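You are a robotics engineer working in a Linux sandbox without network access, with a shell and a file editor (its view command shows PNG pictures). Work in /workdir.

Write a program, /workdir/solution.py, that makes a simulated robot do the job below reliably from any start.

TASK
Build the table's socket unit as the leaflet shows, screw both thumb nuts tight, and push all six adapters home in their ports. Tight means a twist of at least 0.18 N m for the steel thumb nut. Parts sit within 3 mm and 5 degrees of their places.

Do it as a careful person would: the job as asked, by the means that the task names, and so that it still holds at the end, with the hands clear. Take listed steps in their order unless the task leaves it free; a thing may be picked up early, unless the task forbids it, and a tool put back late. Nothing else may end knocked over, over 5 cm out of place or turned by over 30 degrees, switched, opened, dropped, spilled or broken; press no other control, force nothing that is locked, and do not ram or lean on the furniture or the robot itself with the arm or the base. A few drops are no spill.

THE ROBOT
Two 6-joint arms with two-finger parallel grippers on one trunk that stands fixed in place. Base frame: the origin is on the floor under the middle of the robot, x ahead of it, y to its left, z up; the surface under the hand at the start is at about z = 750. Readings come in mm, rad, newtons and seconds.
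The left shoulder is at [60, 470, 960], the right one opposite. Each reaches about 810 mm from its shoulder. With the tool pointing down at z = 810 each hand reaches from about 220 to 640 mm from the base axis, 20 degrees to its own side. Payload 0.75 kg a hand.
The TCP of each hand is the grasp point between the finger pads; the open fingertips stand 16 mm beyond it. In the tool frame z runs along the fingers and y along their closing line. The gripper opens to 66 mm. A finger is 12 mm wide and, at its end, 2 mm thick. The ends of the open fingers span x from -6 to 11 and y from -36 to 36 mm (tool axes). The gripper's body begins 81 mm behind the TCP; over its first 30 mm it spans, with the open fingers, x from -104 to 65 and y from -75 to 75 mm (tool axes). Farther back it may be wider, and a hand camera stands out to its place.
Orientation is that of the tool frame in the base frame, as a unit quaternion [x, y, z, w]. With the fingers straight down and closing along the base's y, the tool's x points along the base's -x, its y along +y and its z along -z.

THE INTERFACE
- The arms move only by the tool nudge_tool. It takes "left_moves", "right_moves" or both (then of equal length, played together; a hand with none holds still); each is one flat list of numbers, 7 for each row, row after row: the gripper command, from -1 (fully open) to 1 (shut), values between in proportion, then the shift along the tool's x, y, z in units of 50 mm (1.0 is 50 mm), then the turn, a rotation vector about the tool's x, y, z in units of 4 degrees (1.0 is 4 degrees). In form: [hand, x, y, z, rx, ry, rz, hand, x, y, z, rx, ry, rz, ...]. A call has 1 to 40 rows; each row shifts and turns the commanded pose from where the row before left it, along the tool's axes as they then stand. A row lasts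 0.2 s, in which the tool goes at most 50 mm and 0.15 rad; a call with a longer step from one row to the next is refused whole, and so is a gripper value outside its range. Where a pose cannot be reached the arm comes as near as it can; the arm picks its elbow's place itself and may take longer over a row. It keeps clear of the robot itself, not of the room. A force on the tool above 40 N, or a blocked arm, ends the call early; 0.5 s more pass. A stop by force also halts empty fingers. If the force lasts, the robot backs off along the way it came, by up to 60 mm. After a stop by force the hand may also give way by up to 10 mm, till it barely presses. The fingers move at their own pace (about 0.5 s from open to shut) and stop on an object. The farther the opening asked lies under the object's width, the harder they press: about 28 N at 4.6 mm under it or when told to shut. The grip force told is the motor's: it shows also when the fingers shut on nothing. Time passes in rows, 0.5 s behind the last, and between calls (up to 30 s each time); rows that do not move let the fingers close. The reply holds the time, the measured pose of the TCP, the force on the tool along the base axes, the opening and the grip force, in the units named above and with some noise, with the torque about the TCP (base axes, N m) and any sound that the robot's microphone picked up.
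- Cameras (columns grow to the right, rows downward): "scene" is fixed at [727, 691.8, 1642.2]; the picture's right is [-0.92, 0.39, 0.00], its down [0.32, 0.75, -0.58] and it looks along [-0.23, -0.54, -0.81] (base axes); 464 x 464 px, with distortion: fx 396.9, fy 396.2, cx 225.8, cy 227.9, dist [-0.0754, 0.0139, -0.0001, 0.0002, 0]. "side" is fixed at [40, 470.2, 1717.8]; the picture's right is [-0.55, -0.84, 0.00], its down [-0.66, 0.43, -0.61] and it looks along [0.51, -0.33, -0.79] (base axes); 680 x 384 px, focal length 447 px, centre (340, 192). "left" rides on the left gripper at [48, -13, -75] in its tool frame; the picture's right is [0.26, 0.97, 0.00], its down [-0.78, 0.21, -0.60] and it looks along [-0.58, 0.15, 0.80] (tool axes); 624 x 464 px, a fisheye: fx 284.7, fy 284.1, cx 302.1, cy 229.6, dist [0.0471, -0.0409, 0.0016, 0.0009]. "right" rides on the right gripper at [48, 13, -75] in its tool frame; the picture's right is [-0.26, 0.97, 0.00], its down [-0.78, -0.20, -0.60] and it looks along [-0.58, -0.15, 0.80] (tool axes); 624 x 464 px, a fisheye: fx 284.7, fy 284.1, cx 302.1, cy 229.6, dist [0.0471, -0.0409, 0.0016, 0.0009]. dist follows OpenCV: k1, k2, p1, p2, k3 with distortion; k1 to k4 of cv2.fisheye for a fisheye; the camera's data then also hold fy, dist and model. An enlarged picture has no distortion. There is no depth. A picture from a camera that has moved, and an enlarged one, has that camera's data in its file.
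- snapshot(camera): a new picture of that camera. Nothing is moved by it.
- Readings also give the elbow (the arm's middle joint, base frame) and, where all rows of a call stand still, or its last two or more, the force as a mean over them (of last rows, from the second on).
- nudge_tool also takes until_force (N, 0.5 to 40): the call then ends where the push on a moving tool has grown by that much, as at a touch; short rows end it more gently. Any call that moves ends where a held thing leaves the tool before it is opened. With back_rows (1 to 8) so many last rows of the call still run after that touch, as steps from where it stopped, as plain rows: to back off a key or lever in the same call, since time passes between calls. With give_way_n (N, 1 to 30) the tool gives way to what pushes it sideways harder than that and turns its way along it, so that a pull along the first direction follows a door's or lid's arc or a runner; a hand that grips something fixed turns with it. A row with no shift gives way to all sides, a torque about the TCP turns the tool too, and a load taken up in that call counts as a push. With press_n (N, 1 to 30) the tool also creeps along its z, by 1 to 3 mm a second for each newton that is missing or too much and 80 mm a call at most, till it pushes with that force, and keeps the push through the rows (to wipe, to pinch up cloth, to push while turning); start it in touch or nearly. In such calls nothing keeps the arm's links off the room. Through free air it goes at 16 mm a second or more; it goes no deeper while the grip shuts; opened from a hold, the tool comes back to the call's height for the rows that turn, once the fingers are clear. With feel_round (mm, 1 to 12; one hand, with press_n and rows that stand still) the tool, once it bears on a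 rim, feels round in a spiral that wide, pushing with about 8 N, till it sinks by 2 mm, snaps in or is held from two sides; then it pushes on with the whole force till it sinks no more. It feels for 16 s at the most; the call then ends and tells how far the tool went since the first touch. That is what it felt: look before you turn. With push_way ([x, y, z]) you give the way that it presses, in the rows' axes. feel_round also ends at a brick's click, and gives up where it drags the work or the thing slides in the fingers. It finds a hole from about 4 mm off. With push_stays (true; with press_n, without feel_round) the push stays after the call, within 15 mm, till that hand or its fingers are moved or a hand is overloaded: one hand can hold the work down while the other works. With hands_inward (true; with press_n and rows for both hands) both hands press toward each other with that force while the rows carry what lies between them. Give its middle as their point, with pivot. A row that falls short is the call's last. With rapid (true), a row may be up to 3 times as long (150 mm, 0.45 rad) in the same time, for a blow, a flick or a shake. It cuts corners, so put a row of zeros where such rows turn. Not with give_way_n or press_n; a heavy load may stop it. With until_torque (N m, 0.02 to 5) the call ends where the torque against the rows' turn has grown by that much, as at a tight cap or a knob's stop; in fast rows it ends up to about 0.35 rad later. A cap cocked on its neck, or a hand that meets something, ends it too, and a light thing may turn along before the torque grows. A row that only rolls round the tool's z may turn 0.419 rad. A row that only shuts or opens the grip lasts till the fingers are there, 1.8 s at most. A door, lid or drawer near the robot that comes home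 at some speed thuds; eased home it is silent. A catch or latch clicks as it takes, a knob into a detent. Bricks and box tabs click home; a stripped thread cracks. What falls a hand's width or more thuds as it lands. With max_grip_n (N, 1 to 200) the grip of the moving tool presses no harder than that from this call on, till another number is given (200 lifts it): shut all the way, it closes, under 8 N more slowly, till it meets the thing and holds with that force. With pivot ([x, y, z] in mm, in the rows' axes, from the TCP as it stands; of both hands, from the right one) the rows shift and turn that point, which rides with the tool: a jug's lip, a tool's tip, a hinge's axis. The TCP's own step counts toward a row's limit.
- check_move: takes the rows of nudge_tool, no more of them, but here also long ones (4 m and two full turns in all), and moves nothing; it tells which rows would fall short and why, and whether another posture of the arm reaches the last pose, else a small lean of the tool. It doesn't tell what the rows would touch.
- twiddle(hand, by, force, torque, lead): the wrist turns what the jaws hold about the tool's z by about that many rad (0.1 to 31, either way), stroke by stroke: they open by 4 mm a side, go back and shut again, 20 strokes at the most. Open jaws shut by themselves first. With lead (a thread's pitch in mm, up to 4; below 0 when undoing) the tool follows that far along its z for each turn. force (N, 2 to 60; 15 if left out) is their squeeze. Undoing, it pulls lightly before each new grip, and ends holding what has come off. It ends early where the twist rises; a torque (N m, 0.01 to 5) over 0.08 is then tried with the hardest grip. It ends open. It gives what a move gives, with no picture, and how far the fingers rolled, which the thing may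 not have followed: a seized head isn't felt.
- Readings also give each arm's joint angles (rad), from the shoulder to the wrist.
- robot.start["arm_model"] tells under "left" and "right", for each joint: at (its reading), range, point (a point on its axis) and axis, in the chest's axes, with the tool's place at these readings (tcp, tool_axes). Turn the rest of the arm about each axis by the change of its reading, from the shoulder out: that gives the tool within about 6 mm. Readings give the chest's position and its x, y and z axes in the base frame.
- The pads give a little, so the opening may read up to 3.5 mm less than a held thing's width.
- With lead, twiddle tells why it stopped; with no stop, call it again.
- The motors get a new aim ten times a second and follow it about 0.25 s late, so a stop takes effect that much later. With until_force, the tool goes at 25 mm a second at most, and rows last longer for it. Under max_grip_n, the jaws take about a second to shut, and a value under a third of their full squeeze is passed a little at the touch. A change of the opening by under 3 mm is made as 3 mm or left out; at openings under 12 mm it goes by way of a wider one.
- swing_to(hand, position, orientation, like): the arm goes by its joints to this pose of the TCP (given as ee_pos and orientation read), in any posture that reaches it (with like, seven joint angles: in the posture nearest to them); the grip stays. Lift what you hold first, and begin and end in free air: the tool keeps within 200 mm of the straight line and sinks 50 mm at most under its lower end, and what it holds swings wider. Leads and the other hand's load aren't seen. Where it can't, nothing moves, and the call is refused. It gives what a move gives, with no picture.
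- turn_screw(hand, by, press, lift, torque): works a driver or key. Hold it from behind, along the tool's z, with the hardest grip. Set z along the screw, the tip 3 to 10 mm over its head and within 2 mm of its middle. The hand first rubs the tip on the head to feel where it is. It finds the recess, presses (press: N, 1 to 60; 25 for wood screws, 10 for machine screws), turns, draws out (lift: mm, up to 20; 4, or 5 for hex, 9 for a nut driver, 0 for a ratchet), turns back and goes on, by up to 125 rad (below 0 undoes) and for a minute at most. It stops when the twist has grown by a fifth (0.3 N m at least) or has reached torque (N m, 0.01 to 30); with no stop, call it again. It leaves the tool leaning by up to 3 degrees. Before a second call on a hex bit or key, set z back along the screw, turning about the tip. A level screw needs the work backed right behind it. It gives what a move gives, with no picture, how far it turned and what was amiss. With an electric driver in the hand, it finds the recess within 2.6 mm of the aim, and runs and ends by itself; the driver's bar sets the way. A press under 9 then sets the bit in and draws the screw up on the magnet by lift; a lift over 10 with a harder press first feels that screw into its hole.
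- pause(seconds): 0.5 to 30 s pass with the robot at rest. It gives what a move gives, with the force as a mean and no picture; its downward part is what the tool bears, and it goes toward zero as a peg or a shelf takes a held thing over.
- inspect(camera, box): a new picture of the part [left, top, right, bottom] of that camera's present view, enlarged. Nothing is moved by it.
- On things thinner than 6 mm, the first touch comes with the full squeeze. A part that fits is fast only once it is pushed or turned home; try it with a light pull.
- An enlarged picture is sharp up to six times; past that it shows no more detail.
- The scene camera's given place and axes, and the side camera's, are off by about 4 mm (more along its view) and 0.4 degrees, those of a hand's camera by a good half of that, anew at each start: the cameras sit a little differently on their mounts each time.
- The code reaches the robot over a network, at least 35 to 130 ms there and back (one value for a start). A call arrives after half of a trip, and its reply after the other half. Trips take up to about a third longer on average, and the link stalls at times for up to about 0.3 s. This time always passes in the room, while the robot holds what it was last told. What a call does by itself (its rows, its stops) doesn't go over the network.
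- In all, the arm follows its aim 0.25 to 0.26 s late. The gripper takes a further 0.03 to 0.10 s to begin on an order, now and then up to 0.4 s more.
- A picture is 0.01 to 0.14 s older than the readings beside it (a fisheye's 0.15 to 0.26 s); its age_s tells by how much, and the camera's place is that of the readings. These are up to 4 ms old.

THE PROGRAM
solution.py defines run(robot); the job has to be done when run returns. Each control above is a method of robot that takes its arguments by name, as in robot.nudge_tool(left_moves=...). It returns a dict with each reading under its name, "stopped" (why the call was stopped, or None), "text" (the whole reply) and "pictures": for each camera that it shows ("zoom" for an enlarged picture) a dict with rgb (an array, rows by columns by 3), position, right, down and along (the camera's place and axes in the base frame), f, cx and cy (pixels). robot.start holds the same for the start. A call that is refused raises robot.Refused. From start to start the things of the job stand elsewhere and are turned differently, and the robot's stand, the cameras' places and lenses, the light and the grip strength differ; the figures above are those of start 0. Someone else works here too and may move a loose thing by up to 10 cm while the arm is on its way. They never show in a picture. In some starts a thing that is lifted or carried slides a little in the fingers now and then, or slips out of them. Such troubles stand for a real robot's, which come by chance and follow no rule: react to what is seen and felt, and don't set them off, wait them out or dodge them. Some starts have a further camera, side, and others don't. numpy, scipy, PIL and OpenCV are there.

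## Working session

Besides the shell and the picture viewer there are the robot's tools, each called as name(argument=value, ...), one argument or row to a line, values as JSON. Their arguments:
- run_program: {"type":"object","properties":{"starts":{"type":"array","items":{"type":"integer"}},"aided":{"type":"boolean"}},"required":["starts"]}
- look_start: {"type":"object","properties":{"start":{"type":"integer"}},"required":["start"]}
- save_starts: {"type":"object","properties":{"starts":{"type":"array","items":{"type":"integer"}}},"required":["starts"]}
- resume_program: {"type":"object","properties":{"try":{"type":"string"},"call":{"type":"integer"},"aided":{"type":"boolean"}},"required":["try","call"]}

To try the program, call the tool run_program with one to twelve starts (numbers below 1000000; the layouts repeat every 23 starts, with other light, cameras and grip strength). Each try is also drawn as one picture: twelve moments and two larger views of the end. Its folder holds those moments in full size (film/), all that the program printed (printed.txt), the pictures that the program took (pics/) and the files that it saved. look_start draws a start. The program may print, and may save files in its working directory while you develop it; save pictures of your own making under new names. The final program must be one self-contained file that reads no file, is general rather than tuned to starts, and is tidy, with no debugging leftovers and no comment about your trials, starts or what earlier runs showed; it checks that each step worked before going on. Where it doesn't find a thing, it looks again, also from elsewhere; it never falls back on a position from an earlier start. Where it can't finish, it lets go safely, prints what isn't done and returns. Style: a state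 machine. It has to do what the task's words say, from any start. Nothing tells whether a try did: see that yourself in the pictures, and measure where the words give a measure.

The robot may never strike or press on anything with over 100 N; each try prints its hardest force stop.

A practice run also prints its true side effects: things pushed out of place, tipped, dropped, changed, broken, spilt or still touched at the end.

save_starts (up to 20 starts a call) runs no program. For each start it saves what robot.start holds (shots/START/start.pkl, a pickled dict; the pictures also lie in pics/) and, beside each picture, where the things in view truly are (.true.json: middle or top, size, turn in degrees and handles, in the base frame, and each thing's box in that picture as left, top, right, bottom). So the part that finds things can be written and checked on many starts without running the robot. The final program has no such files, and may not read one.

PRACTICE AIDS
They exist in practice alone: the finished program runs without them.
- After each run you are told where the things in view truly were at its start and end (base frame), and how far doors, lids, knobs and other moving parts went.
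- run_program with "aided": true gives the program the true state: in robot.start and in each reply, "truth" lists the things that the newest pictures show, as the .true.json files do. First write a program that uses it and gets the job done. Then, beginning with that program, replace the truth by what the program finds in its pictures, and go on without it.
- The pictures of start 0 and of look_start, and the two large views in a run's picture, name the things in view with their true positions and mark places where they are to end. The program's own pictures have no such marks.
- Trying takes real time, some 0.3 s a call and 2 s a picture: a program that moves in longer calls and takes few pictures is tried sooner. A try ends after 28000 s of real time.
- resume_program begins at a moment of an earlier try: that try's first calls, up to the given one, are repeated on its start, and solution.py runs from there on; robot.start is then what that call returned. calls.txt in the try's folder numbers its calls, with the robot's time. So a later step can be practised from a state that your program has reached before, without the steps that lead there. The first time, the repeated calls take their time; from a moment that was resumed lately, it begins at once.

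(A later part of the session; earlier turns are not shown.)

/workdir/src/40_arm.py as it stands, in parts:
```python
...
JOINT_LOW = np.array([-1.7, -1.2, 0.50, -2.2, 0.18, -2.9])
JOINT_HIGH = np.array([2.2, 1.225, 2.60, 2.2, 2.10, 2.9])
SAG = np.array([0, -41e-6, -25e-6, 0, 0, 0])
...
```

```bash
cd /workdir && cat src/80_hands.py src/90_job.py solution.py dev/tr.py
```

```text
# ---------------------------------------------------------------- taking parts, laying them down, fitting them in

def entry_height(part):
    """How high above its seat a part is when it first can bear on a rim."""
    if part.kind == "plug":
        return PLUGS[part.colour].tip
    return {"module": RIM - BAY_FLOOR, "hood": STUD_TOP - ROOF_TOP + HOOD_ROOF, "nut": STUD_TOP - ROOF_TOP}[part.kind]


def planning_height(part):
    """How high above its seat the fingers need to bring a part."""
    return {"module": 2.5, "hood": 0.0, "nut": 8.0, "plug": 0.0}[part.kind]


class Hands(Bench):
    """What the hands can do with a part."""

    def take(self, part, step):
        arm, grasp, rig = step.arm, step.grasp, self.rig
        twist = inverse(part.pose) @ step.source
        obstacles = self.obstacles(part)
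        play, _ = finger_room(obstacles, own_obstacle(part, part.pose), step.source @ grasp.pose, grasp.width)
        arm.set_grip(grasp.width + 2 * play)
        self.travel(arm, step.source @ grasp.pose @ shift(z=-HOVER))
        if not self.look_again(arm, part):
            part.pose = None
            raise Trouble(f"the {part.name} isn't where it was")
        tool = part.pose @ twist @ grasp.pose
        stance = Stance(arm, [grasp], part.pose @ twist, self.obstacles(part), own_obstacle(part, part.pose))
        stance.check(0)
        if not np.isfinite(stance.costs[0]):
            raise Trouble(f"the {part.name} needs another grasp")
        for distance, speed in ((22, 30), (7, 10), (0, 6)):
            rig.glide(arm, tool @ shift(z=-distance), speed)
        rig.set_opening(arm, 0)
        if not -4.0 < arm.opening - grasp.width < 2.5 + 40 * norm(rotvec(twist)):
            rig.set_opening(arm, grasp.width + 2 * play)
            raise Trouble(f"the fingers missed the {part.name}")
        guesses = [inverse(arm.tool) @ pose for pose in (part.pose @ twist, part.pose)]
        for hold in guesses:
            hold[1, 3] -= apply(hold @ grasp.pose, (0, 0, PAD))[1]
        arm.load, arm.grasp = part, grasp
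        arm.load_in_view = inverse(arm.mount) @ guesses[0]
        shut = arm.tool
        for height, speed in ((16, 8), (LIFT, 20)):
            rig.glide(arm, moved(shut, (0, 0, height)), speed, free=False)
        self.look_at_load(arm, others=[inverse(arm.mount) @ hold for hold in guesses[1:] if norm(rotvec(twist)) > 0.01])

    def check_hold(self, arm):
        if arm.opening < arm.grasp.width - 5:
            raise Trouble(f"the {arm.load.name} has left the fingers")

    def look_at_load(self, arm, others=()):
        """Finds out how the part lies in the fingers."""
        self.check_hold(arm)
        part = arm.load
        corners = part.middle + 1.25 * (part.corners - part.middle)
        picture = self.rig.picture(arm, apply(arm.tool @ self.hold(arm), corners))
        self.fit_load(picture, others)

    def let_go(self, arm, pose):
        """Opens the fingers and backs the hand away from a part that stays in this pose."""
        part, rig = arm.load, self.rig
        tool = pose @ inverse(self.hold(arm))
        play, _ = finger_room(self.obstacles(part), Obstacles([], table=False), tool, arm.grasp.width, True)
        rig.sync(arm)
        rig.set_opening(arm, arm.opening + 1 + 2 * play)
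        arm.load, part.pose = None, pose
        rig.glide(arm, moved(arm.tool @ shift(z=-20), (0, 0, 2)), 10, free=False)
        rig.glide(arm, moved(arm.tool @ shift(z=20 - HOVER), (0, 0, 5)), 20, rest=1, free=False)

    def lay_down(self, arm, spot):
        tool = spot @ inverse(self.hold(arm))
        self.travel(arm, moved(tool, (0, 0, LIFT)))
        self.rig.glide(arm, moved(tool, (0, 0, 10)), 15, free=False)
        self.check_hold(arm)
        self.rig.press(arm, moved(tool, (0, 0, -3)), 4, apply(spot, arm.load.middle), 6)
        self.let_go(arm, moved(spot, (arm.tool[:3, 3] - tool[:3, 3]) * (1, 1, 0)))

    def tool_over(self, arm, seat, height):
        return moved(seat, (0, 0, height)) @ inverse(self.hold(arm))

    def height_over(self, arm, seat):
        return (inverse(seat) @ arm.tool @ self.hold(arm))[2, 3]

    def sight_seat(self, arm, seat):
        """Where a seat lies as the camera sees it from here."""
        self.look_at_load(arm)
        picture = self.rig.picture(arm, apply(self.housing, HOUSING_CORNERS))
        housing = self.fit_housing(picture, self.load_solids(picture))
        return (self.housing if housing is None else housing) @ seat

    def push(self, arm, seat, height, newtons, count=4):
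        """Pushes the held part down toward a height over its seat; returns the height that it has got to."""
        self.rig.press(arm, self.tool_over(arm, seat, height), newtons, seat[:3, 3], count)
        self.check_hold(arm)
        return self.height_over(arm, seat)

    def start_in(self, arm, own_seat):
        """Gets the held part past the rim of its place. Returns the seat's pose in the room."""
        part, rig = arm.load, self.rig
        entry = entry_height(part)
        self.travel(arm, self.tool_over(arm, self.housing @ own_seat, LIFT + 3))
        seat = self.housing @ own_seat
        for attempt in range(6):
            rig.glide(arm, self.tool_over(arm, seat, entry + 14), 15, rest=1, free=attempt == 0)
            seat = self.sight_seat(arm, own_seat)
            for height in (9, 4):
                rig.glide(arm, self.tool_over(arm, seat, entry + height), 6)
            rig.feel(arm, 9, 4)
            self.check_hold(arm)
            if self.height_over(arm, seat) < entry - 4:
                return seat
        raise Trouble(f"the {part.name} doesn't go in")

    def insert(self, arm, own_seat):
        part = arm.load
        seat = self.start_in(arm, own_seat)
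        if part.kind == "plug":
            self.rig.sounds.clear()
            for newtons in (12, 18, 24, 30):
                self.push(arm, seat, 0, newtons)
                if self.rig.sounds:
                    break
        elif part.kind == "hood":
            for _ in range(4):
                if self.push(arm, seat, 0, 6) < 3:
                    break
                self.rig.feel(arm, 9, 3)
        elif part.kind == "module":
            self.push(arm, seat, 0, 8)
        self.let_go(arm, moved(seat, (0, 0, max(self.height_over(arm, seat), 0) if part.kind == "nut" else 0)))

    def stroke_for(self, nut):
        """An arm, and the longest row of its tool's poses that turns clockwise round a nut on its stud."""
        obstacles, stud = self.obstacles(nut), self.housing @ shift(*nut.seats[0][:2, 3])
        best = (-np.inf, None, None)
        for arm, tilt in itertools.product(self.arms, (0, 12, -12, 20, -20, 30, -30, 40, -40)):
            level = BAY_FLOOR + MODULE_TOP + 1.5 + (16 - PAD) * np.cos(rad(tilt)) + 5.5 * np.sin(rad(abs(tilt)))
            tools = np.array([stud @ pinch((0, 0, level), yaw, tilt) for yaw in np.arange(360, -361, -7.5)])
            good = arm.room_left(ways_in_and_out(tools)).min(1) > 0.03
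            good[good] = obstacles.gaps(tools[good], hand_balls(2 * NUT_RADIUS + 8), 5) > 0
            jumps = np.r_[True, np.abs(np.diff(arm.joints_for(tools), axis=0)).max(1) > 0.5]
            runs = np.cumsum(jumps | ~good)
            longest = good & (runs == np.bincount(runs, good).argmax())
            score = longest.sum() - 0.2 * abs(tilt)
            if longest.sum() > 6 and score > best[0]:
                best = (score, arm, tools[longest])
        if best[1] is None:
            raise Trouble(f"the {nut.name} is out of reach")
        return best[1:]

    def tighten(self, nut):
        """Turns a nut down its stud till the twist rises."""
        rig = self.rig
        arm, tools = self.stroke_for(nut)
        arm.set_grip(2 * NUT_RADIUS + 9)
        self.travel(arm, tools[0] @ shift(z=-HOVER))
        housing = self.fit_housing(rig.picture(arm, apply(self.housing, HOUSING_CORNERS)))
        if housing is not None:
            tools = housing @ inverse(self.housing) @ tools
        for distance, speed in ((22, 30), (7, 10), (0, 6)):
            rig.glide(arm, tools[0] @ shift(z=-distance), speed)
        path = list(arm.joints_for(tools))
        turned, tight = 0.0, False
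        while turned < 14 * 2 * np.pi and not tight:
            rig.set_opening(arm, 0)
            if abs(arm.opening + 1.5 - 2 * NUT_RADIUS) > 3:
                break
            tight = bool(rig.follow(arm, path[1:], free=False, push=3.0, until_torque=0.3))
            reached = np.abs(np.array(path) - arm.joints).max(1).argmin()
            turned += reached * rad(7.5)
            rig.sync(arm)
            rig.set_opening(arm, 2 * NUT_RADIUS + 9)
            if not tight:
                rig.follow(arm, path[:reached][::-1])
        rig.set_opening(arm, 2 * NUT_RADIUS + 9)
        rig.glide(arm, moved(arm.tool @ shift(z=-HOVER), (0, 0, 5)), 20, rest=1, free=False)
        return tight
# ---------------------------------------------------------------- the job, as a state machine

class Job:
    """Each state is a method that does its step and returns the name of the next state."""

    PATIENCE = 8

    def __init__(self, robot):
        self.hands = Hands(robot)
        self.part = self.step = None
        self.troubles = {}
        self.state = "survey"

    def run(self):
        while self.state != "end":
            try:
                self.state = getattr(self, self.state)()
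            except (Trouble, Blocked) as trouble:
                self.state = self.note(trouble)

    def note(self, trouble):
        self.troubles.setdefault(self.part, []).append(str(trouble))
        return "recover" if len(self.troubles[self.part]) < self.PATIENCE else "give_up"

    def choose(self):
        self.part = next((part for part in self.hands.parts if not part.done), None)
        return "finish" if self.part is None else "plan"

    def holder(self):
        return next((arm for arm in self.hands.arms if arm.load is not None), None)

    def plan(self):
        hands, part, arm, held = self.hands, self.part, self.holder(), None
        if arm is not None:
            pose = inverse(hands.hold(arm))
            slid = norm(apply(pose, (0, 0, PAD)) - apply(arm.grasp.pose, (0, 0, PAD)))
            askew = angle_between(pose[:3, 1], arm.grasp.pose[:3, 1])
            held = arm, Grasp(pose, arm.grasp.width, arm.grasp.cost + (slid / 4) ** 2 + (askew / rad(3)) ** 2)
        elif part.pose is None:
            return "find"
        goals = [moved(hands.housing @ seat, (0, 0, planning_height(part))) for seat in part.seats]
        steps = plan_carries(part, hands.arms, goals, hands.spots(part), hands.obstacles(part), held)
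        if steps is None:
            raise Trouble(f"no way was found to handle the {part.name}")
        self.step = steps[0]
        return "take" if arm is None else "insert" if self.step.last else "lay_down"

    def take(self):
        self.hands.take(self.part, self.step)
        return "plan"

    def lay_down(self):
        self.hands.lay_down(self.step.arm, self.step.goal)
        return "plan"

    def insert(self):
        goal = inverse(self.hands.housing) @ self.step.goal
        self.hands.insert(self.step.arm, min(self.part.seats, key=lambda seat: norm(seat[:3, 0] - goal[:3, 0])))
        return "check"

    def check(self):
        self.hands.look_again(self.step.arm, self.part, 6)
        if self.part.kind == "nut":
            return "tighten"
        self.part.done = True
        return "choose"

    def tighten(self):
        self.hands.tighten(self.part)
        self.part.pose = self.hands.housing @ self.part.seats[0]
        self.part.done = True
        return "choose"

    def recover(self):
        hands = self.hands
        for arm in hands.arms:
            if arm.load is not None and arm.opening < arm.grasp.width - 5:
                arm.load.pose, arm.load = None, None
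            if arm.tool[2, 3] < TABLE_Z + 100:
                hands.rig.glide(arm, moved(arm.tool, (0, 0, 30)), 15, free=False)
        return "plan"

    def give_up(self):
        return "finish"

    def finish(self):
        for arm in self.hands.arms:
            self.hands.swing(arm, PARKED, 0)
        return "end"
import sys; sys.path.insert(0,'/workdir/dev')
from tr import *
@logged
def run(robot):
    spy=Spy(robot); drive(AidedJob(spy),spy,lambda j:j.state=='insert' and j.part.kind=='hood')
"tracing harness round the real program"
from world import *
import functools,copy
def deg(T): return np.degrees(rotvec(T))
def txt(r): return ' | '.join(l for l in r['text'].split('\n') if l and not any(l.startswith(k) for k in('left_','right_','chest','time_s','left joints','right joints')))[:150]
def now(): return '%6.1f'%G.get('t',0)
def relseat(b,arm):
    if arm.load is None: return ''
    W=arm.tool@b.hold(arm); S=G.get('seat')
    if S is None or norm(S[:2,3]-W[:2,3])>25: return 'at '+str(W[:3,3].round())
    return 'rel '+fp(inverse(S)@W)
def tru(b,part,pose=None):
    spy=G['spy']; pose=part.pose if pose is None else pose
    if not getattr(spy,'things',None) or pose is None: return ''
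    lo,hi=part.corners.min(0),part.corners.max(0); c=apply(pose,(lo+hi)/2)
    t=min(spy.things,key=lambda t:norm(np.subtract(t['centre'],c))); return f"TRUE {t['name']} {t['centre']} y{t['yaw']} t{t['tilt']}"
def wrap_(cls,name,after):
    f=getattr(cls,name); f=getattr(f,'__wrapped__',f)
    @functools.wraps(f)
    def g(s,*a,**k):
        r=f(s,*a,**k); after(s,r,*a,**k); return r
    setattr(cls,name,g)
def addfit(picture,shape,pose):
    if getattr(picture,'kept',None) is not None and pose is not None: G['pics'][picture.kept].fits.append((shape,pose))
def install():
    def on_call(s,r,control,**k):
        G['t']=r.get('time_s') or G.get('t',0); x=txt(r) if control not in('snapshot','inspect') else ''
        if x and G.get('verbose',1): print(now(),'      !',control,x)
    wrap_(Rig,'call',on_call)
    def on_pic(s,P,arm,*a,**k):
        j=G.get('job'); keep(P,f"{j.state} {j.part.name if j.part else ''}" if j else ''); P.kept=len(G['pics'])-1; Q=G['pics'][-1]; Q.fits=[]; Q.arm.load=Q.arm.grasp=None
        Q.rgb=cv2.imencode('.jpg',Q.rgb,[1,95])[1]
    wrap_(Rig,'picture',on_pic)
    B=lambda:G['job'].hands
    def on_part(s,f,P,part,poses,*a,**k):
        addfit(P,part.name,f.pose); print(now(),f'    #{P.kept} {part.name} sup {f.support:.2f} n {f.count} moved',f.pose[:3,3]-poses[0][:3,3],deg(f.pose@inverse(poses[0])).round(1),tru(s,part,f.pose))
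    wrap_(Bench,'fit_part',on_part)
    f0=getattr(Bench.fit_load,'__wrapped__',Bench.fit_load)
    def fit_load(s,P,*a,**k):
        arm=P.arm; old=s.hold(arm); f=f0(s,P,*a,**k); d=shift(z=-PAD)@arm.mount@inverse(P.pose)@f.pose@inverse(old)@shift(z=PAD); addfit(P,arm.load.name,f.pose)
        print(now(),f'    #{P.kept} load sup {f.support:.2f} n {f.count} change',fp(d),'w %.1f'%arm.opening,tru(s,arm.load,f.pose)); return f
    fit_load.__wrapped__=f0; Bench.fit_load=fit_load
    def on_h(s,H,P,*a,**k):
        addfit(P,'housing',H); print(now(),f'    #{P.kept} housing',None if H is None else fp(inverse(s.housing)@H))
    wrap_(Bench,'fit_housing',on_h)
    def on_seat(s,S,arm,*a,**k): G['seat']=S; print(now(),'    seat',relseat(s,arm))
    wrap_(Hands,'sight_seat',on_seat)
    def on_glide(s,r,arm,goal,speed=30,*a,**k):
        if speed<=6: print(now(),'    crept',(arm.tool[:3,3]-goal[:3,3]).round(1),deg(arm.tool@inverse(goal)).round(1),relseat(B(),arm))
    wrap_(Rig,'glide',on_glide)
    wrap_(Rig,'press',lambda s,r,arm,goal,n,*a,**k:print(now(),f'    press {n}',relseat(B(),arm),'F',arm.force.round()))
    wrap_(Rig,'feel',lambda s,r,arm,*a,**k:print(now(),'    feel',relseat(B(),arm),'F',arm.force.round()))
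    def on_open(s,r,arm,o):
        if o==0: print(now(),f'    shut {arm.opening} {arm.squeeze}')
    wrap_(Rig,'set_opening',on_open)
    def on_follow(s,r,arm,path,*a,**k):
        if 'until_torque' in k: print(now(),'    stroke',len(path),'q5 %.2f'%arm.readings[5],'tool',arm.tool[:3,3].round(1),'M',arm.torque,'F',arm.force.round())
    wrap_(Rig,'follow',on_follow)
def sdesc(st):
    T=st.goal@st.grasp.pose; S=st.source@st.grasp.pose; sl=lambda T:f"{np.degrees(np.arccos(-T[2,2].clip(-1,1))):.0f}{'H' if T[2,0]>0 else 'L'}"
    return f"{st.arm.name} w{st.grasp.width:.0f} {sl(S)}>{sl(T)} to {st.goal[:2,3].round()}"
def drive(job,spy,stop=lambda job:False):
    G['job']=job; G['spy']=job.hands.rig.robot=spy; install()
    while job.state!='end' and not stop(job):
        if job.state in('choose','insert','tighten','find','review'):
            os.makedirs('ck',exist_ok=True); pickle.dump(job,open(f'ck/{spy.n:04d}.pkl','wb'))
        if job.state not in('plan','choose'): print(now(),f'[{spy.n}] {job.state.upper()}',job.part.name if job.part else '',sdesc(job.step) if job.state in('take','insert','lay_down') else '')
        try: job.state=getattr(job,job.state)()
        except (Trouble,Blocked) as t: print(now(),'  TROUBLE',t); job.state=job.note(t)
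    pickle.dump(job,open(f'ck/{spy.n:04d}.pkl','wb')); print(now(),f'[{spy.n}] stop',job.state)
class AidedJob(Job):
    def survey(s):
        s.layout=layout_of(G['spy']); calibrate(s.hands.rig,4); fill(s.hands,s.layout); return 'choose'
    def find(s):
        b=s.hands
        for a in b.arms: b.swing(a,PARKED,0)
        b.rig.call('snapshot',camera='scene'); T=G['spy'].things; P={p.name:p for p in b.parts}; p=s.part
        names=[k for k,v in NAMES.items() if v==p.name] or [{'module':'mains module','plug':'charger','nut':'steel thumb nut'}[p.kind]]
        others=[apply(q.pose,q.middle) for q in b.parts if q is not p and q.pose is not None]
        t=max([t for t in T if t['name'] in names],key=lambda t:min(norm(o-t['centre']) for o in others)); print('   found',t['name'],t['centre'],t['yaw'],t['tilt']); p.pose=true_pose(t,p); return 'plan'
def reload_job(run,n):
    job=pickle.load(open(f'/workdir/runs/{run}/ck/{n:04d}.pkl','rb')); b=job.hands; b.housing_shape=housing_shape()
    for p,q in zip(b.parts,all_parts()):
        for k,v in q.__dict__.items():
            if k not in p.__dict__ or k in('shape','grasps','boxes','corners','middle','balls','radius','pieces','seats'): p.__dict__[k]=v
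    return job
```

```bash
cd /workdir && cat dev/hz.py dev/world.py dev/sp.py dev/dv.py build.py dev/pall.sh dev/p1.py
```

```text
"""dev harness: logs calls, keeps truth, checkpoints"""
import sys,pickle,time,os,glob; sys.path.insert(0,'/workdir'); sys.path.insert(0,'/workdir/dev')
from sol import *
import sol
np.set_printoptions(suppress=True,linewidth=170,precision=2)
def fp(T): return f"{T[:3,3].round(1)} r{np.degrees(rotvec(T)).round(2)}"
class Spy:
    def __init__(s,robot,n=0):
        s._r=robot; s.start=robot.start; s.Refused=robot.Refused; s.n=n; s.log=[]; s.truth={}; s.last=robot.start; s._note(robot.start)
    def _note(s,r):
        t=r.get('truth')
        if t:
            s.raw=t
            th=t['things'] if isinstance(t,dict) and 'things' in t else t
            if isinstance(th,dict): th=[x for v in th.values() for x in (v['things'] if isinstance(v,dict) else v)]
            s.things=th
    def __getattr__(s,name):
        if name.startswith('_') or name in('raw','things'): raise AttributeError(name)
        def f(**kw):
            s.n+=1; r=getattr(s._r,name)(**kw); s.last=r; s._note(r)
            s.log.append((s.n,name,kw,{k:v for k,v in r.items() if k!='pictures'})); return r
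        return f
    def __getstate__(s): return {'n':s.n}
    def __setstate__(s,d): s.__dict__.update(d)
def checkpoint(spy,obj,tag=''):
    os.makedirs('ck',exist_ok=True); pickle.dump(obj,open(f'ck/{spy.n:04d}.pkl','wb')); print(f'[ck {spy.n} t={spy.last.get("time_s")} {tag}]')
def restore(robot,run,n):
    obj=pickle.load(open(f'/workdir/runs/{run}/ck/{n:04d}.pkl','rb')); return obj,Spy(robot,n)
def travel(rig,arm,goal,obst,balls=None,rest=1):
    q=arm.joints_for(goal) if goal.shape==(4,4) else goal
    if not arm.aim_known: rig.sync(arm)
    st=route(arm,arm.joints,q,obst,hand_balls(arm.opening) if balls is None else balls)
    rig.follow(arm,[x for a,b in zip(st,st[1:]) for x in rig.sweep(arm,a,b)],rest)
def view(arm,target,dist,yaw,tilt,up=0.12):
    R=hand_pointing(rad(yaw),rad(tilt))@arm.mount; way=unit(R[:3,2]-up*R[:3,1])
    return frame(R[:3,:3],np.asarray(target)-dist*way)@inverse(arm.mount)
def zoombox(cx,cy,half): return [cx-half,cy-half,cx+half,cy+half]
import traceback,contextlib
HS=housing_shape()
def logged(fn):
    def run(robot):
        with open('log.txt','w',buffering=1) as f, contextlib.redirect_stdout(f):
            t=time.time(); G.clear()
            try: fn(robot)
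            except Exception: traceback.print_exc(file=f); G['crash']=1
            finally:
                if 'spy' in G: pickle.dump(G['spy'].log,open('log.pkl','wb'))
                if 'pics' in G: pickle.dump(G['pics'],open('pics.pkl','wb'))
                print('real %.0f s'%(time.time()-t))
        if 'crash' in G: print('CRASH')
    return run
G={}
def keep(P,tag=''):
    "store a picture compactly"
    import copy; Q=copy.copy(P); Q.rgb=np.clip(P.rgb*P.table_colour,0,255).round().astype(np.uint8); Q.tag=tag; Q.__dict__.pop('hues',None); Q.arm=copy.copy(getattr(P,'arm',None)); Q.arm.camera=None; G.setdefault('pics',[]).append(Q)
def loadpics(run):
    L=pickle.load(open(f'/workdir/runs/{run}/pics.pkl','rb'))
    for Q in L:
        if Q.rgb.ndim<3: Q.rgb=cv2.imdecode(Q.rgb,1)
    SH={p.name:p.shape for p in all_parts()}; SH['housing']=HS
    for Q in L: Q.fits=[(SH.get(a,a) if isinstance(a,str) else a,b) for a,b in getattr(Q,'fits',[])]
    for Q in L: Q.raw=Q.rgb; Q.rgb=Q.rgb.astype(np.float32)/Q.table_colour
    return L
def sight(rig,arm,box,tag=''):
    P=rig.picture(arm,box); C=rig.calibration
    f=fit_shape(P,HS,C.housing,P.housing_doubt)
    pre=inverse(C.housing)@f.pose
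    if f.support>0.7 and f.count>60: C.add(P,f)

    return P
BLIND=Obstacles([(np.eye(4),(340,-600,750),(900,600,830)),(np.eye(4),(660,-330,750),(900,330,1100))])
PARK=np.array([0.2,-0.3,1.75,0,1.5,0.3])
def calibrate(rig,n=5):
    C=rig.calibration; ob=BLIND
    for a in rig.arms: rig.sync(a)
    travel(rig,rig.right,PARK,ob)
    for a in rig.arms:
        s=a.side
        poses,ways=viewpoints(a,np.array([490,0,760]),330,0.45)
        travel(rig,a,first_clear(poses,effort(a.joints,a.joints_for(poses))+10*ways[:,2]+3*np.abs((poses@a.mount)[:,0,0]),ob,hand_balls(66),30),ob)
        P=rig.picture(a); best=None
        for g in label_rows(P,750):
            f=fit_shape(P,HS,g,spread(g,(5,5,4),(8,8,25))); pass
            if best is None or f.support>best.support: best=f
        if C.housing is None: C.guess_housing(shift(*best.pose[:2,3],750)@turn(Z,heading(best.pose[:3,0])))
        C.add(P,best)
        for k in range(n):
            poses,ways=viewpoints(a,apply(C.housing,(-50*s,0,15)),240); ok=ways[:,2]<-0.6; poses=poses[ok]
            J=a.joints_for(poses); T=first_clear(poses,0.12*effort(a.joints,J)+5*(effort(a.joints,J)<0.8)-np.array([C.gain(a,j) for j in J]),ob,hand_balls(66),20)
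            travel(rig,a,T,ob); pass
            sight(rig,a,apply(C.housing,box_corners((-165,-45,0),(165,45,30))))
        print(a.name,'off',np.degrees(a.offsets),'mnt',np.degrees(a.mount_error[:3]),a.mount_error[3:],'H',fp(C.housing))
        travel(rig,a,PARK,ob)

def aimbox(arm,target,mm):
    "zoom box round a point of the room"
    P=Picture.__new__(Picture); P.f,P.fy,P.centre,P.lens,P.dist=284.7,284.1,np.array([302.1,229.6]),'fisheye',np.array([0.0471,-0.0409,0.0016,0.0009]); P.pose=arm.tool@arm.mount
    u=P.pixels(np.asarray(target,float)); half=max(52,284*np.arctan(mm/norm(target-P.pose[:3,3]))); return zoombox(u[0],u[1],half)
def truth_boxes(things,skip=()):
    out=[]
    for t in things:
        if any(t is s for s in skip): continue
        c=np.array(t['centre']); h=np.array(t['size'])/2
        if t['tilt']>20: h=np.array([h.max(),h.max(),(t['foot_top_z'][1]-t['foot_top_z'][0])/2])
        out.append((shift(*c)@turn(Z,rad(t['yaw'])),-h,h))
    return out
def fixed_boxes(H):
    return [(H,(-162,-45,0),(162,45,3.5)),(H,(-153.5,-26.2,0),(153.5,26.2,25.1)),(H,(-150,-7,0),(-136,7,38)),(H,(136,-7,0),(150,7,38)),(H,(-146,-3,0),(-140,3,60)),(H,(140,-3,0),(146,3,60)),
      (H@shift(0,150,0)@turn(X,-rad(12)),(-215,0,0),(215,150,330)),(H,(195,-130,0),(410,130,26)),(H,(-410,-130,0),(-190,130,10))]
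"true layouts as Parts, for planning tests and aided experiments"
from hz import *
import json
def truth_list(i):
    seen={}
    for f in glob.glob(f'/workdir/shots/{i}/pics/*.true.json'):
        for t in json.load(open(f))['things']: seen[(t['name'],tuple(t['centre']))]=t
    return list(seen.values())
NAMES={'switch module':'black module','data module':'blue module','video module':'green module','network module':'yellow module','audio module':'orange module','memory stick':'blue plug','video receiver':'green plug','network adapter':'yellow plug','audio receiver':'orange plug','socket hood':'grey hood'}
def true_pose(t,p):
    c=np.array(t['centre']); R=turn(Z,rad(t['yaw']))@turn(X,rad(t['tilt']))
    lo=p.corners.min(0); hi=p.corners.max(0)
    if p.name=='black module': hi=hi+[0,0,3]
    return shift(*c)@R@shift(*-(lo+hi)/2)
def true_parts(things):
    parts={p.name:p for p in all_parts()}
    mains=sorted([t for t in things if t['name']=='mains module'],key=lambda t:t['centre'][0]+(0 if t['foot_top_z'][0]>753 else 1000)); ch=[t for t in things if t['name']=='charger']; nuts=sorted([t for t in things if 'nut' in t['name']],key=lambda t:-t['centre'][2])
    for t in things:
        if t['name'] in NAMES: p=parts[NAMES[t['name']]]; p.pose=true_pose(t,p)
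    for ts,ns in((mains,('white module','red module')),(ch,('white plug','red plug')),(nuts,('right nut','left nut'))):
        for t,n in zip(ts,ns): parts[n].pose=true_pose(t,parts[n])
    return parts
def true_housing(parts):
    w=parts['white module'].pose[:3,3]; h=parts['grey hood'].pose[:3,3]
    y0=min((-100,-50,0,50,100),key=lambda y:abs(y+5-h[1])); return shift(515 if h[0]<640 else 565,y0,750)@turn(Z,-np.pi/2)
def true_fixtures(P,H):
    flat=lambda T:shift(*T[:2,3],750)@turn(Z,heading(T[:3,0]))
    return [(flat(P['white module'].pose),*b) for b in MODULE_TRAY_BOXES]+[(flat(P['blue plug'].pose),*b) for b in PLUG_TRAY_BOXES]+[(H@shift(0,150,0)@turn(X,-rad(15)),(-195,0,0),(195,20,340)),(H,(-195,150,0),(195,345,5))]
def fill(b,i,things=None):
    P=true_parts(things or truth_list(i))
    for p in b.parts: p.pose=P[p.name].pose
    if b.housing is None: b.calibration.guess_housing(true_housing(P))
    b.fixtures=true_fixtures(P,b.housing)
def layout_of(robot):
    t=[x for x in robot.start['truth'] if x['name']=='switch module' or x['name']=='video module' or x['name']=='socket hood']
    return min(range(23),key=lambda i:sum(min(norm(np.subtract(x['centre'],y['centre'])) for y in truth_list(i) if y['name']==x['name']) for x in t))
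if __name__=='__main__':
    for i in range(23):
        T=truth_list(i); P=true_parts(T); H=true_housing(P)
        print(i,len(T),H[:2,3],'hood',P['grey hood'].pose[:2,3],'white',P['white module'].pose[:2,3],round(np.degrees(heading(P['white module'].pose[:3,0]))),'blueA',P['blue plug'].pose[:2,3] if P['blue plug'].pose is not None else None,[(t['centre'],t['yaw'],t['tilt']) for t in T if t['name']=='charger' and abs(t['centre'][2]-761)>0])
"sp.py RUN cols scale idx... : montage of kept pictures"
from hz import *
from dv import overlay
from montage import montage
L=loadpics(sys.argv[1]); ims=[]
idx=[i for a in sys.argv[4:] for i in (range(int(a.split('-')[0]),int(a.split('-')[1])+1) if '-' in a else [int(a)])] or range(len(L))
for i in idx:
    if i>=len(L): break
    im=overlay(L[i],getattr(L[i],'fits',[])); cv2.putText(im,f'{i} {L[i].tag}',(5,24),0,0.8,(0,255,255),2); ims.append(im)
montage(ims,'/workdir/v/m.png',int(sys.argv[2]),float(sys.argv[3]))
import sys,pickle,time,json,glob; sys.path.insert(0,'/workdir'); sys.path.insert(0,'/workdir/dev')
from sol import *
from montage import montage
np.set_printoptions(suppress=True,linewidth=170,precision=2)
def told(r,h): return frame(Rotation.from_quat(r[h+'_orientation']).as_matrix(),r[h+'_ee_pos'])
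def jq(r,h): return np.delete(np.array(r[h+'_joint angles']),2)
def handpic(c,p,r,tc=None):
    P=Picture(p,tc)
    if c in('left','right'):
        M=inverse(P.told_pose)@told(r,c); P.blockers=[planes_in(M,s) for s in finger_solids(r[c+'_width'])]
    return P
def overlay(P,items,scale=1.0,gain=150,text=None,solids=()):
    im=cv2.resize(np.clip(P.rgb[:,:,::-1]*gain,0,255).astype(np.uint8),None,fx=scale,fy=scale,interpolation=cv2.INTER_CUBIC)
    cols=[(255,0,255),(0,255,255),(255,255,0),(0,255,0)]
    for k,(shape,pose) in enumerate(items):
        eye=(inverse(pose)@P.pose)[:3,3]; pts=shape.seen_from(eye)[0]; pts=pts[~hidden(eye,pts,shape.solids)]; W=apply(pose,pts); W=W[P.shows(W,solids)]
        for x,y in (P.pixels(W)+.5)*scale-.5: cv2.circle(im,(int(round(x*4)),int(round(y*4))),3,cols[k%4],-1,shift=2)
    if text: cv2.putText(im,text,(5,18),0,.55,(0,255,255),2)
    return im
def fp(T): return f"{T[:3,3].round(1)} r{np.degrees(rotvec(T)).round(2)}"
def rectify(P,F,xr,yr,step=1.0,grid=50,gain=150):
    "view of the plane z=0 of frame F; image right = F x, up = F y"
    xs,ys=np.meshgrid(np.arange(xr[0],xr[1],step),np.arange(yr[1],yr[0],-step))
    im=np.clip(P.colours(P.pixels(apply(F,np.stack([xs,ys,0*xs],-1))))[:,:,::-1]*gain,0,255).astype(np.uint8).copy()
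    if grid:
        for x in range(int(np.ceil(xr[0]/grid))*grid,int(xr[1]),grid):
            cv2.putText(im,str(x),(int((x-xr[0])/step)+2,12),0,.4,(0,255,255),1); im[::4,int((x-xr[0])/step)]=(0,255,255)
        for y in range(int(np.ceil(yr[0]/grid))*grid,int(yr[1]),grid):
            r=min(len(im)-1,int((yr[1]-y)/step)); cv2.putText(im,str(y),(2,r-2),0,.4,(0,255,255),1); im[r,::4]=(0,255,255)
    return im
import glob,sys
src='\n\n'.join(open(f).read() for f in sorted(glob.glob('/workdir/src/*.py')))
open('/workdir/dev/sol.py','w').write(src)
if 'final' in sys.argv: open('/workdir/solution.py','w').write(src)
cd /workdir/dev; python3 p1.py 0 1 2 3 4 5 6 7 8 9 10 11 > /tmp/a.txt & python3 p1.py 12 13 14 15 16 17 18 19 20 21 22 > /tmp/b.txt; wait; cat /tmp/a.txt /tmp/b.txt | python3 -c "
import sys,re
for l in sys.stdin:
    h=l.split(' ',3); items=h[3].strip().split('; ')
    bad=[x for x in items if 'NONE' in x or x.count('|')>1 or re.search(r'(5[5-9]|6\d)[HL]',x) or re.search(r'~(1[1-9]|2\d|3\d)',x) and 'greH' not in x]
    print(*h[:3],'; '.join(bad))
"
from world import *
from mock import Mock
def desc(st,p):
    T=st.goal@st.grasp.pose; S=st.source@st.grasp.pose; tw=np.degrees(norm(rotvec(inverse(p)@st.source)))
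    return f"{st.arm.name[0]}{st.grasp.width:.0f} {np.degrees(np.arccos(-S[2,2].clip(-1,1))):.0f}{'H' if S[2,0]>0 else 'L'}"+(f"~{tw:.0f}" if tw>1 else '')+f">{np.degrees(np.arccos(-T[2,2].clip(-1,1))):.0f}{'H' if T[2,0]>0 else 'L'}"
if __name__=='__main__':
  for i in map(int,sys.argv[1:]):
    b=Bench(Mock(i)); fill(b,i); out=[]; tm=0
    for p in b.parts:
        t=time.time(); up={'nut':8,'plug':0,'module':2.5,'hood':0}[p.kind]
        plan=plan_carries(p,b.arms,[b.housing@s@shift(z=up) for s in p.seats],b.spots(p),b.obstacles(p)); tm=max(tm,time.time()-t)
        out.append(p.colour[:3]+p.kind[0].upper()+' '+('|'.join(desc(s,q) for s,q in zip(plan,[p.pose]+[s.goal for s in plan])) if plan else 'NONE!!!')); p.pose=b.housing@p.seats[0]
    print(i,int(b.housing[1,3]),'%.1fs'%tm,'; '.join(out),flush=True)
```

```bash
cd /workdir && sed -i 's/JOINT_HIGH = np.array(\[2.2, 1.225,/JOINT_HIGH = np.array([2.2, 1.205,/' src/40_arm.py && python3 build.py && (time bash dev/pall.sh) 2>&1 | tail -30
```

```text
0 50 8.4s 
1 -100 11.0s greM l27 50L~14>50L|r45 5H>5H
2 100 19.6s blaM l45 35L~14>35L; yelM l45 35L~14>35L; lefN r26 40H>50L|r26 0L>0L|l26 0L>0L; bluP r9 55L>55L
3 0 11.2s redM l45 45L~21>45L|l45 25H>25H
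4 -100 20.9s 
5 0 9.1s 
6 0 7.9s redP r36 25L>65H
7 0 10.9s redP r36 50L~21>40H
8 0 9.9s redP r36 30H~7>55L
9 -100 7.2s whiP r36 44L~7>65H
10 0 14.7s redP r36 43L>60H
11 0 8.4s redP r36 41H>60L
12 100 16.7s bluP r9 55L>55L
13 0 10.0s yelM l45 50L~14>50L|r45 15L>15L
14 100 29.5s yelM NONE!!!; oraM NONE!!!; whiP l36 25L~7>65H; bluP r18 50L>40H|l18 35H>55L; greP r21 55L>35H|l21 40H>50L; yelP r19 55L>55L
15 -50 4.1s 
16 0 8.7s redM l45 40L~14>40L
17 0 5.0s 
18 0 5.6s 
19 0 7.4s redP l36 30H>60L
20 -50 12.6s yelM l27 55L~14>55L|r45 5H>5H
21 0 13.7s 
22 0 15.4s redP r36 25L~7>65H

real	5m45.212s
user	9m18.300s
sys	0m0.912s
```

run_program(
  starts=[17,5,0,7],
  aided=true,
)

```text
start 17: the program ran to its end; ended at 507 s after 255 calls; force stops 1, the hardest at 40 N; side effects: su hood is still touched; picture: runs/021_start17/film.png
truly, at the start (base frame, mm): switch module middle [568.0, 416.0, 772.0], turned -99.0 degrees; mains module middle [420.0, 345.0, 776.0], turned -90.0 degrees; mains module middle [401.0, 32.0, 771.0], turned -56.0 degrees; data module middle [600.0, 360.0, 776.0], turned -90.0 degrees; video module middle [378.0, 143.0, 771.0], turned 130.0 degrees; network module middle [691.0, 361.0, 771.0], turned 45.0 degrees; audio module middle [600.0, 305.0, 776.0], turned -90.0 degrees; socket hood middle [621.0, 13.0, 760.0], turned -90.0 degrees; charger middle [711.0, -355.0, 761.0], turned -134.0 degrees; charger middle [372.0, -157.0, 761.0], turned -178.0 degrees; memory stick middle [500.0, -255.0, 790.0], turned -90.0 degrees; video receiver middle [555.0, -345.0, 795.0], turned -90.0 degrees; network adapter middle [605.0, -345.0, 788.0], turned -90.0 degrees; audio receiver middle [555.0, -255.0, 786.0], turned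 -90.0 degrees; steel thumb nut middle [413.0, -66.0, 758.0], turned 113.0 degrees; steel thumb nut middle [420.0, -340.0, 766.0], turned -90.0 degrees
truly, at the end (base frame, mm): switch module middle [514.0, 112.0, 780.0], turned 90.0 degrees; mains module middle [514.0, 71.0, 779.0], turned 90.0 degrees; mains module middle [514.0, 22.0, 779.0], turned -90.0 degrees; data module middle [514.0, -17.0, 779.0], turned -90.0 degrees; video module middle [515.0, -44.0, 791.0], turned 90.0 degrees; network module middle [514.0, -79.0, 779.0], turned 90.0 degrees; audio module middle [514.0, -109.0, 779.0], turned -90.0 degrees; socket hood middle [273.0, -104.0, 798.0], turned -91.0 degrees; charger middle [711.0, -355.0, 761.0], turned -134.0 degrees; charger middle [372.0, -157.0, 761.0], turned -178.0 degrees; memory stick middle [500.0, -255.0, 790.0], turned -90.0 degrees; video receiver middle [555.0, -345.0, 795.0], turned -90.0 degrees; network adapter middle [605.0, -345.0, 788.0], turned -90.0 degrees; audio receiver middle [555.0, -255.0, 786.0], turned -90.0 degrees; steel thumb nut middle [413.0, -66.0, 758.0], turned 113.0 degrees; steel thumb nut middle [420.0, -340.0, 766.0], turned -90.0 degrees

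start 5: the program ran to its end; ended at 575 s after 295 calls; force stops 0; side effects: su hood is still touched; picture: runs/021_start5/film.png
truly, at the start (base frame, mm): switch module middle [388.0, 52.0, 772.0], turned 61.0 degrees; mains module middle [420.0, 345.0, 776.0], turned -90.0 degrees; mains module middle [510.0, 255.0, 776.0], turned -90.0 degrees; data module middle [600.0, 360.0, 776.0], turned -90.0 degrees; video module middle [404.0, -40.0, 771.0], turned -166.0 degrees; network module middle [724.0, 264.0, 771.0], turned -38.0 degrees; audio module middle [600.0, 305.0, 776.0], turned -90.0 degrees; socket hood middle [618.0, 0.0, 760.0], turned -89.0 degrees; charger middle [562.0, -176.0, 771.0], turned -179.0 degrees; charger middle [401.0, -145.0, 761.0], turned -161.0 degrees; memory stick middle [505.0, -262.0, 790.0], turned -95.0 degrees; video receiver middle [552.0, -356.0, 795.0], turned -95.0 degrees; network adapter middle [602.0, -360.0, 788.0], turned -95.0 degrees; audio receiver middle [560.0, -266.0, 786.0], turned -95.0 degrees; steel thumb nut middle [392.0, -253.0, 766.0], turned -109.0 degrees; steel thumb nut middle [418.0, -340.0, 766.0], turned -95.0 degrees
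truly, at the end (base frame, mm): switch module middle [516.0, 110.0, 780.0], turned 90.0 degrees; mains module middle [515.0, 70.0, 779.0], turned 90.0 degrees; mains module middle [515.0, 22.0, 779.0], turned -90.0 degrees; data module middle [515.0, -18.0, 779.0], turned -90.0 degrees; video module middle [515.0, -49.0, 779.0], turned -90.0 degrees; network module middle [515.0, -80.0, 779.0], turned -90.0 degrees; audio module middle [515.0, -110.0, 779.0], turned -90.0 degrees; socket hood middle [288.0, 101.0, 799.0], turned -89.0 degrees; charger middle [557.0, -179.0, 763.0], turned 176.0 degrees; charger middle [401.0, -145.0, 761.0], turned -161.0 degrees; memory stick middle [505.0, -262.0, 790.0], turned -95.0 degrees; video receiver middle [552.0, -356.0, 795.0], turned -95.0 degrees; network adapter middle [602.0, -360.0, 788.0], turned -95.0 degrees; audio receiver middle [560.0, -266.0, 786.0], turned -95.0 degrees; steel thumb nut middle [392.0, -253.0, 766.0], turned -109.0 degrees; steel thumb nut middle [418.0, -340.0, 766.0], turned -95.0 degrees

start 0: the program ran to its end; ended at 484 s after 244 calls; force stops 1, the hardest at 40 N; side effects: su hood is still touched; picture: runs/021_start0/film.png
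truly, at the start (base frame, mm): switch module middle [385.0, 196.0, 772.0], turned -82.0 degrees; mains module middle [420.0, 395.0, 776.0], turned -90.0 degrees; mains module middle [707.0, 337.0, 771.0], turned 57.0 degrees; data module middle [600.0, 410.0, 776.0], turned -90.0 degrees; video module middle [380.0, 91.0, 771.0], turned -82.0 degrees; network module middle [786.0, 457.0, 771.0], turned 148.0 degrees; audio module middle [600.0, 355.0, 776.0], turned -90.0 degrees; socket hood middle [610.0, 58.0, 760.0], turned -88.0 degrees; charger middle [693.0, -234.0, 761.0], turned -162.0 degrees; charger middle [708.0, -343.0, 761.0], turned 84.0 degrees; memory stick middle [500.0, -205.0, 790.0], turned -90.0 degrees; video receiver middle [555.0, -295.0, 795.0], turned -90.0 degrees; network adapter middle [605.0, -295.0, 788.0], turned -90.0 degrees; audio receiver middle [555.0, -205.0, 786.0], turned -90.0 degrees; steel thumb nut middle [456.0, -369.0, 758.0], turned 175.0 degrees; steel thumb nut middle [420.0, -290.0, 766.0], turned -90.0 degrees
truly, at the end (base frame, mm): switch module middle [515.0, 161.0, 780.0], turned 90.0 degrees; mains module middle [515.0, 120.0, 779.0], turned 90.0 degrees; mains module middle [515.0, 72.0, 779.0], turned 90.0 degrees; data module middle [515.0, 32.0, 779.0], turned -90.0 degrees; video module middle [515.0, 2.0, 779.0], turned -90.0 degrees; network module middle [515.0, -30.0, 779.0], turned 90.0 degrees; audio module middle [515.0, -60.0, 779.0], turned -90.0 degrees; socket hood middle [609.0, 58.0, 801.0], turned -88.0 degrees; charger middle [693.0, -234.0, 761.0], turned -162.0 degrees; charger middle [708.0, -343.0, 761.0], turned 84.0 degrees; memory stick middle [500.0, -205.0, 790.0], turned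 -90.0 degrees; video receiver middle [555.0, -295.0, 795.0], turned -90.0 degrees; network adapter middle [605.0, -295.0, 788.0], turned -90.0 degrees; audio receiver middle [555.0, -205.0, 786.0], turned -90.0 degrees; steel thumb nut middle [456.0, -369.0, 758.0], turned 175.0 degrees; steel thumb nut middle [420.0, -290.0, 766.0], turned -90.0 degrees

start 7: the program ran to its end; ended at 493 s after 263 calls; force stops 0; side effects: su hood is still touched; picture: runs/021_start7/film.png
truly, at the start (base frame, mm): switch module middle [724.0, 253.0, 772.0], turned -34.0 degrees; mains module middle [420.0, 345.0, 776.0], turned -90.0 degrees; mains module middle [510.0, 255.0, 776.0], turned -90.0 degrees; data module middle [600.0, 360.0, 776.0], turned -90.0 degrees; video module middle [370.0, 68.0, 771.0], turned -85.0 degrees; network module middle [723.0, 390.0, 771.0], turned 54.0 degrees; audio module middle [600.0, 305.0, 776.0], turned -90.0 degrees; socket hood middle [610.0, -1.0, 760.0], turned -91.0 degrees; charger middle [579.0, -183.0, 767.0], turned -178.0 degrees; charger middle [744.0, -365.0, 761.0], turned -17.0 degrees; memory stick middle [500.0, -255.0, 790.0], turned -90.0 degrees; video receiver middle [555.0, -345.0, 795.0], turned -90.0 degrees; network adapter middle [605.0, -345.0, 788.0], turned -90.0 degrees; audio receiver middle [555.0, -255.0, 786.0], turned -90.0 degrees; steel thumb nut middle [725.0, -273.0, 758.0], turned 92.0 degrees; steel thumb nut middle [420.0, -340.0, 766.0], turned -90.0 degrees
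truly, at the end (base frame, mm): switch module middle [515.0, 110.0, 780.0], turned -90.0 degrees; mains module middle [515.0, 70.0, 779.0], turned 90.0 degrees; mains module middle [515.0, 22.0, 779.0], turned -90.0 degrees; data module middle [516.0, -18.0, 779.0], turned -90.0 degrees; video module middle [516.0, -49.0, 779.0], turned -90.0 degrees; network module middle [515.0, -79.0, 779.0], turned 90.0 degrees; audio module middle [515.0, -110.0, 779.0], turned -90.0 degrees; socket hood middle [288.0, -101.0, 797.0], turned -90.0 degrees; charger middle [564.0, -179.0, 763.0], turned -152.0 degrees; charger middle [744.0, -365.0, 761.0], turned -17.0 degrees; memory stick middle [500.0, -255.0, 790.0], turned -90.0 degrees; video receiver middle [555.0, -345.0, 795.0], turned -90.0 degrees; network adapter middle [605.0, -345.0, 788.0], turned -90.0 degrees; audio receiver middle [555.0, -255.0, 786.0], turned -90.0 degrees; steel thumb nut middle [725.0, -273.0, 758.0], turned 92.0 degrees; steel thumb nut middle [420.0, -340.0, 766.0], turned -90.0 degrees
```

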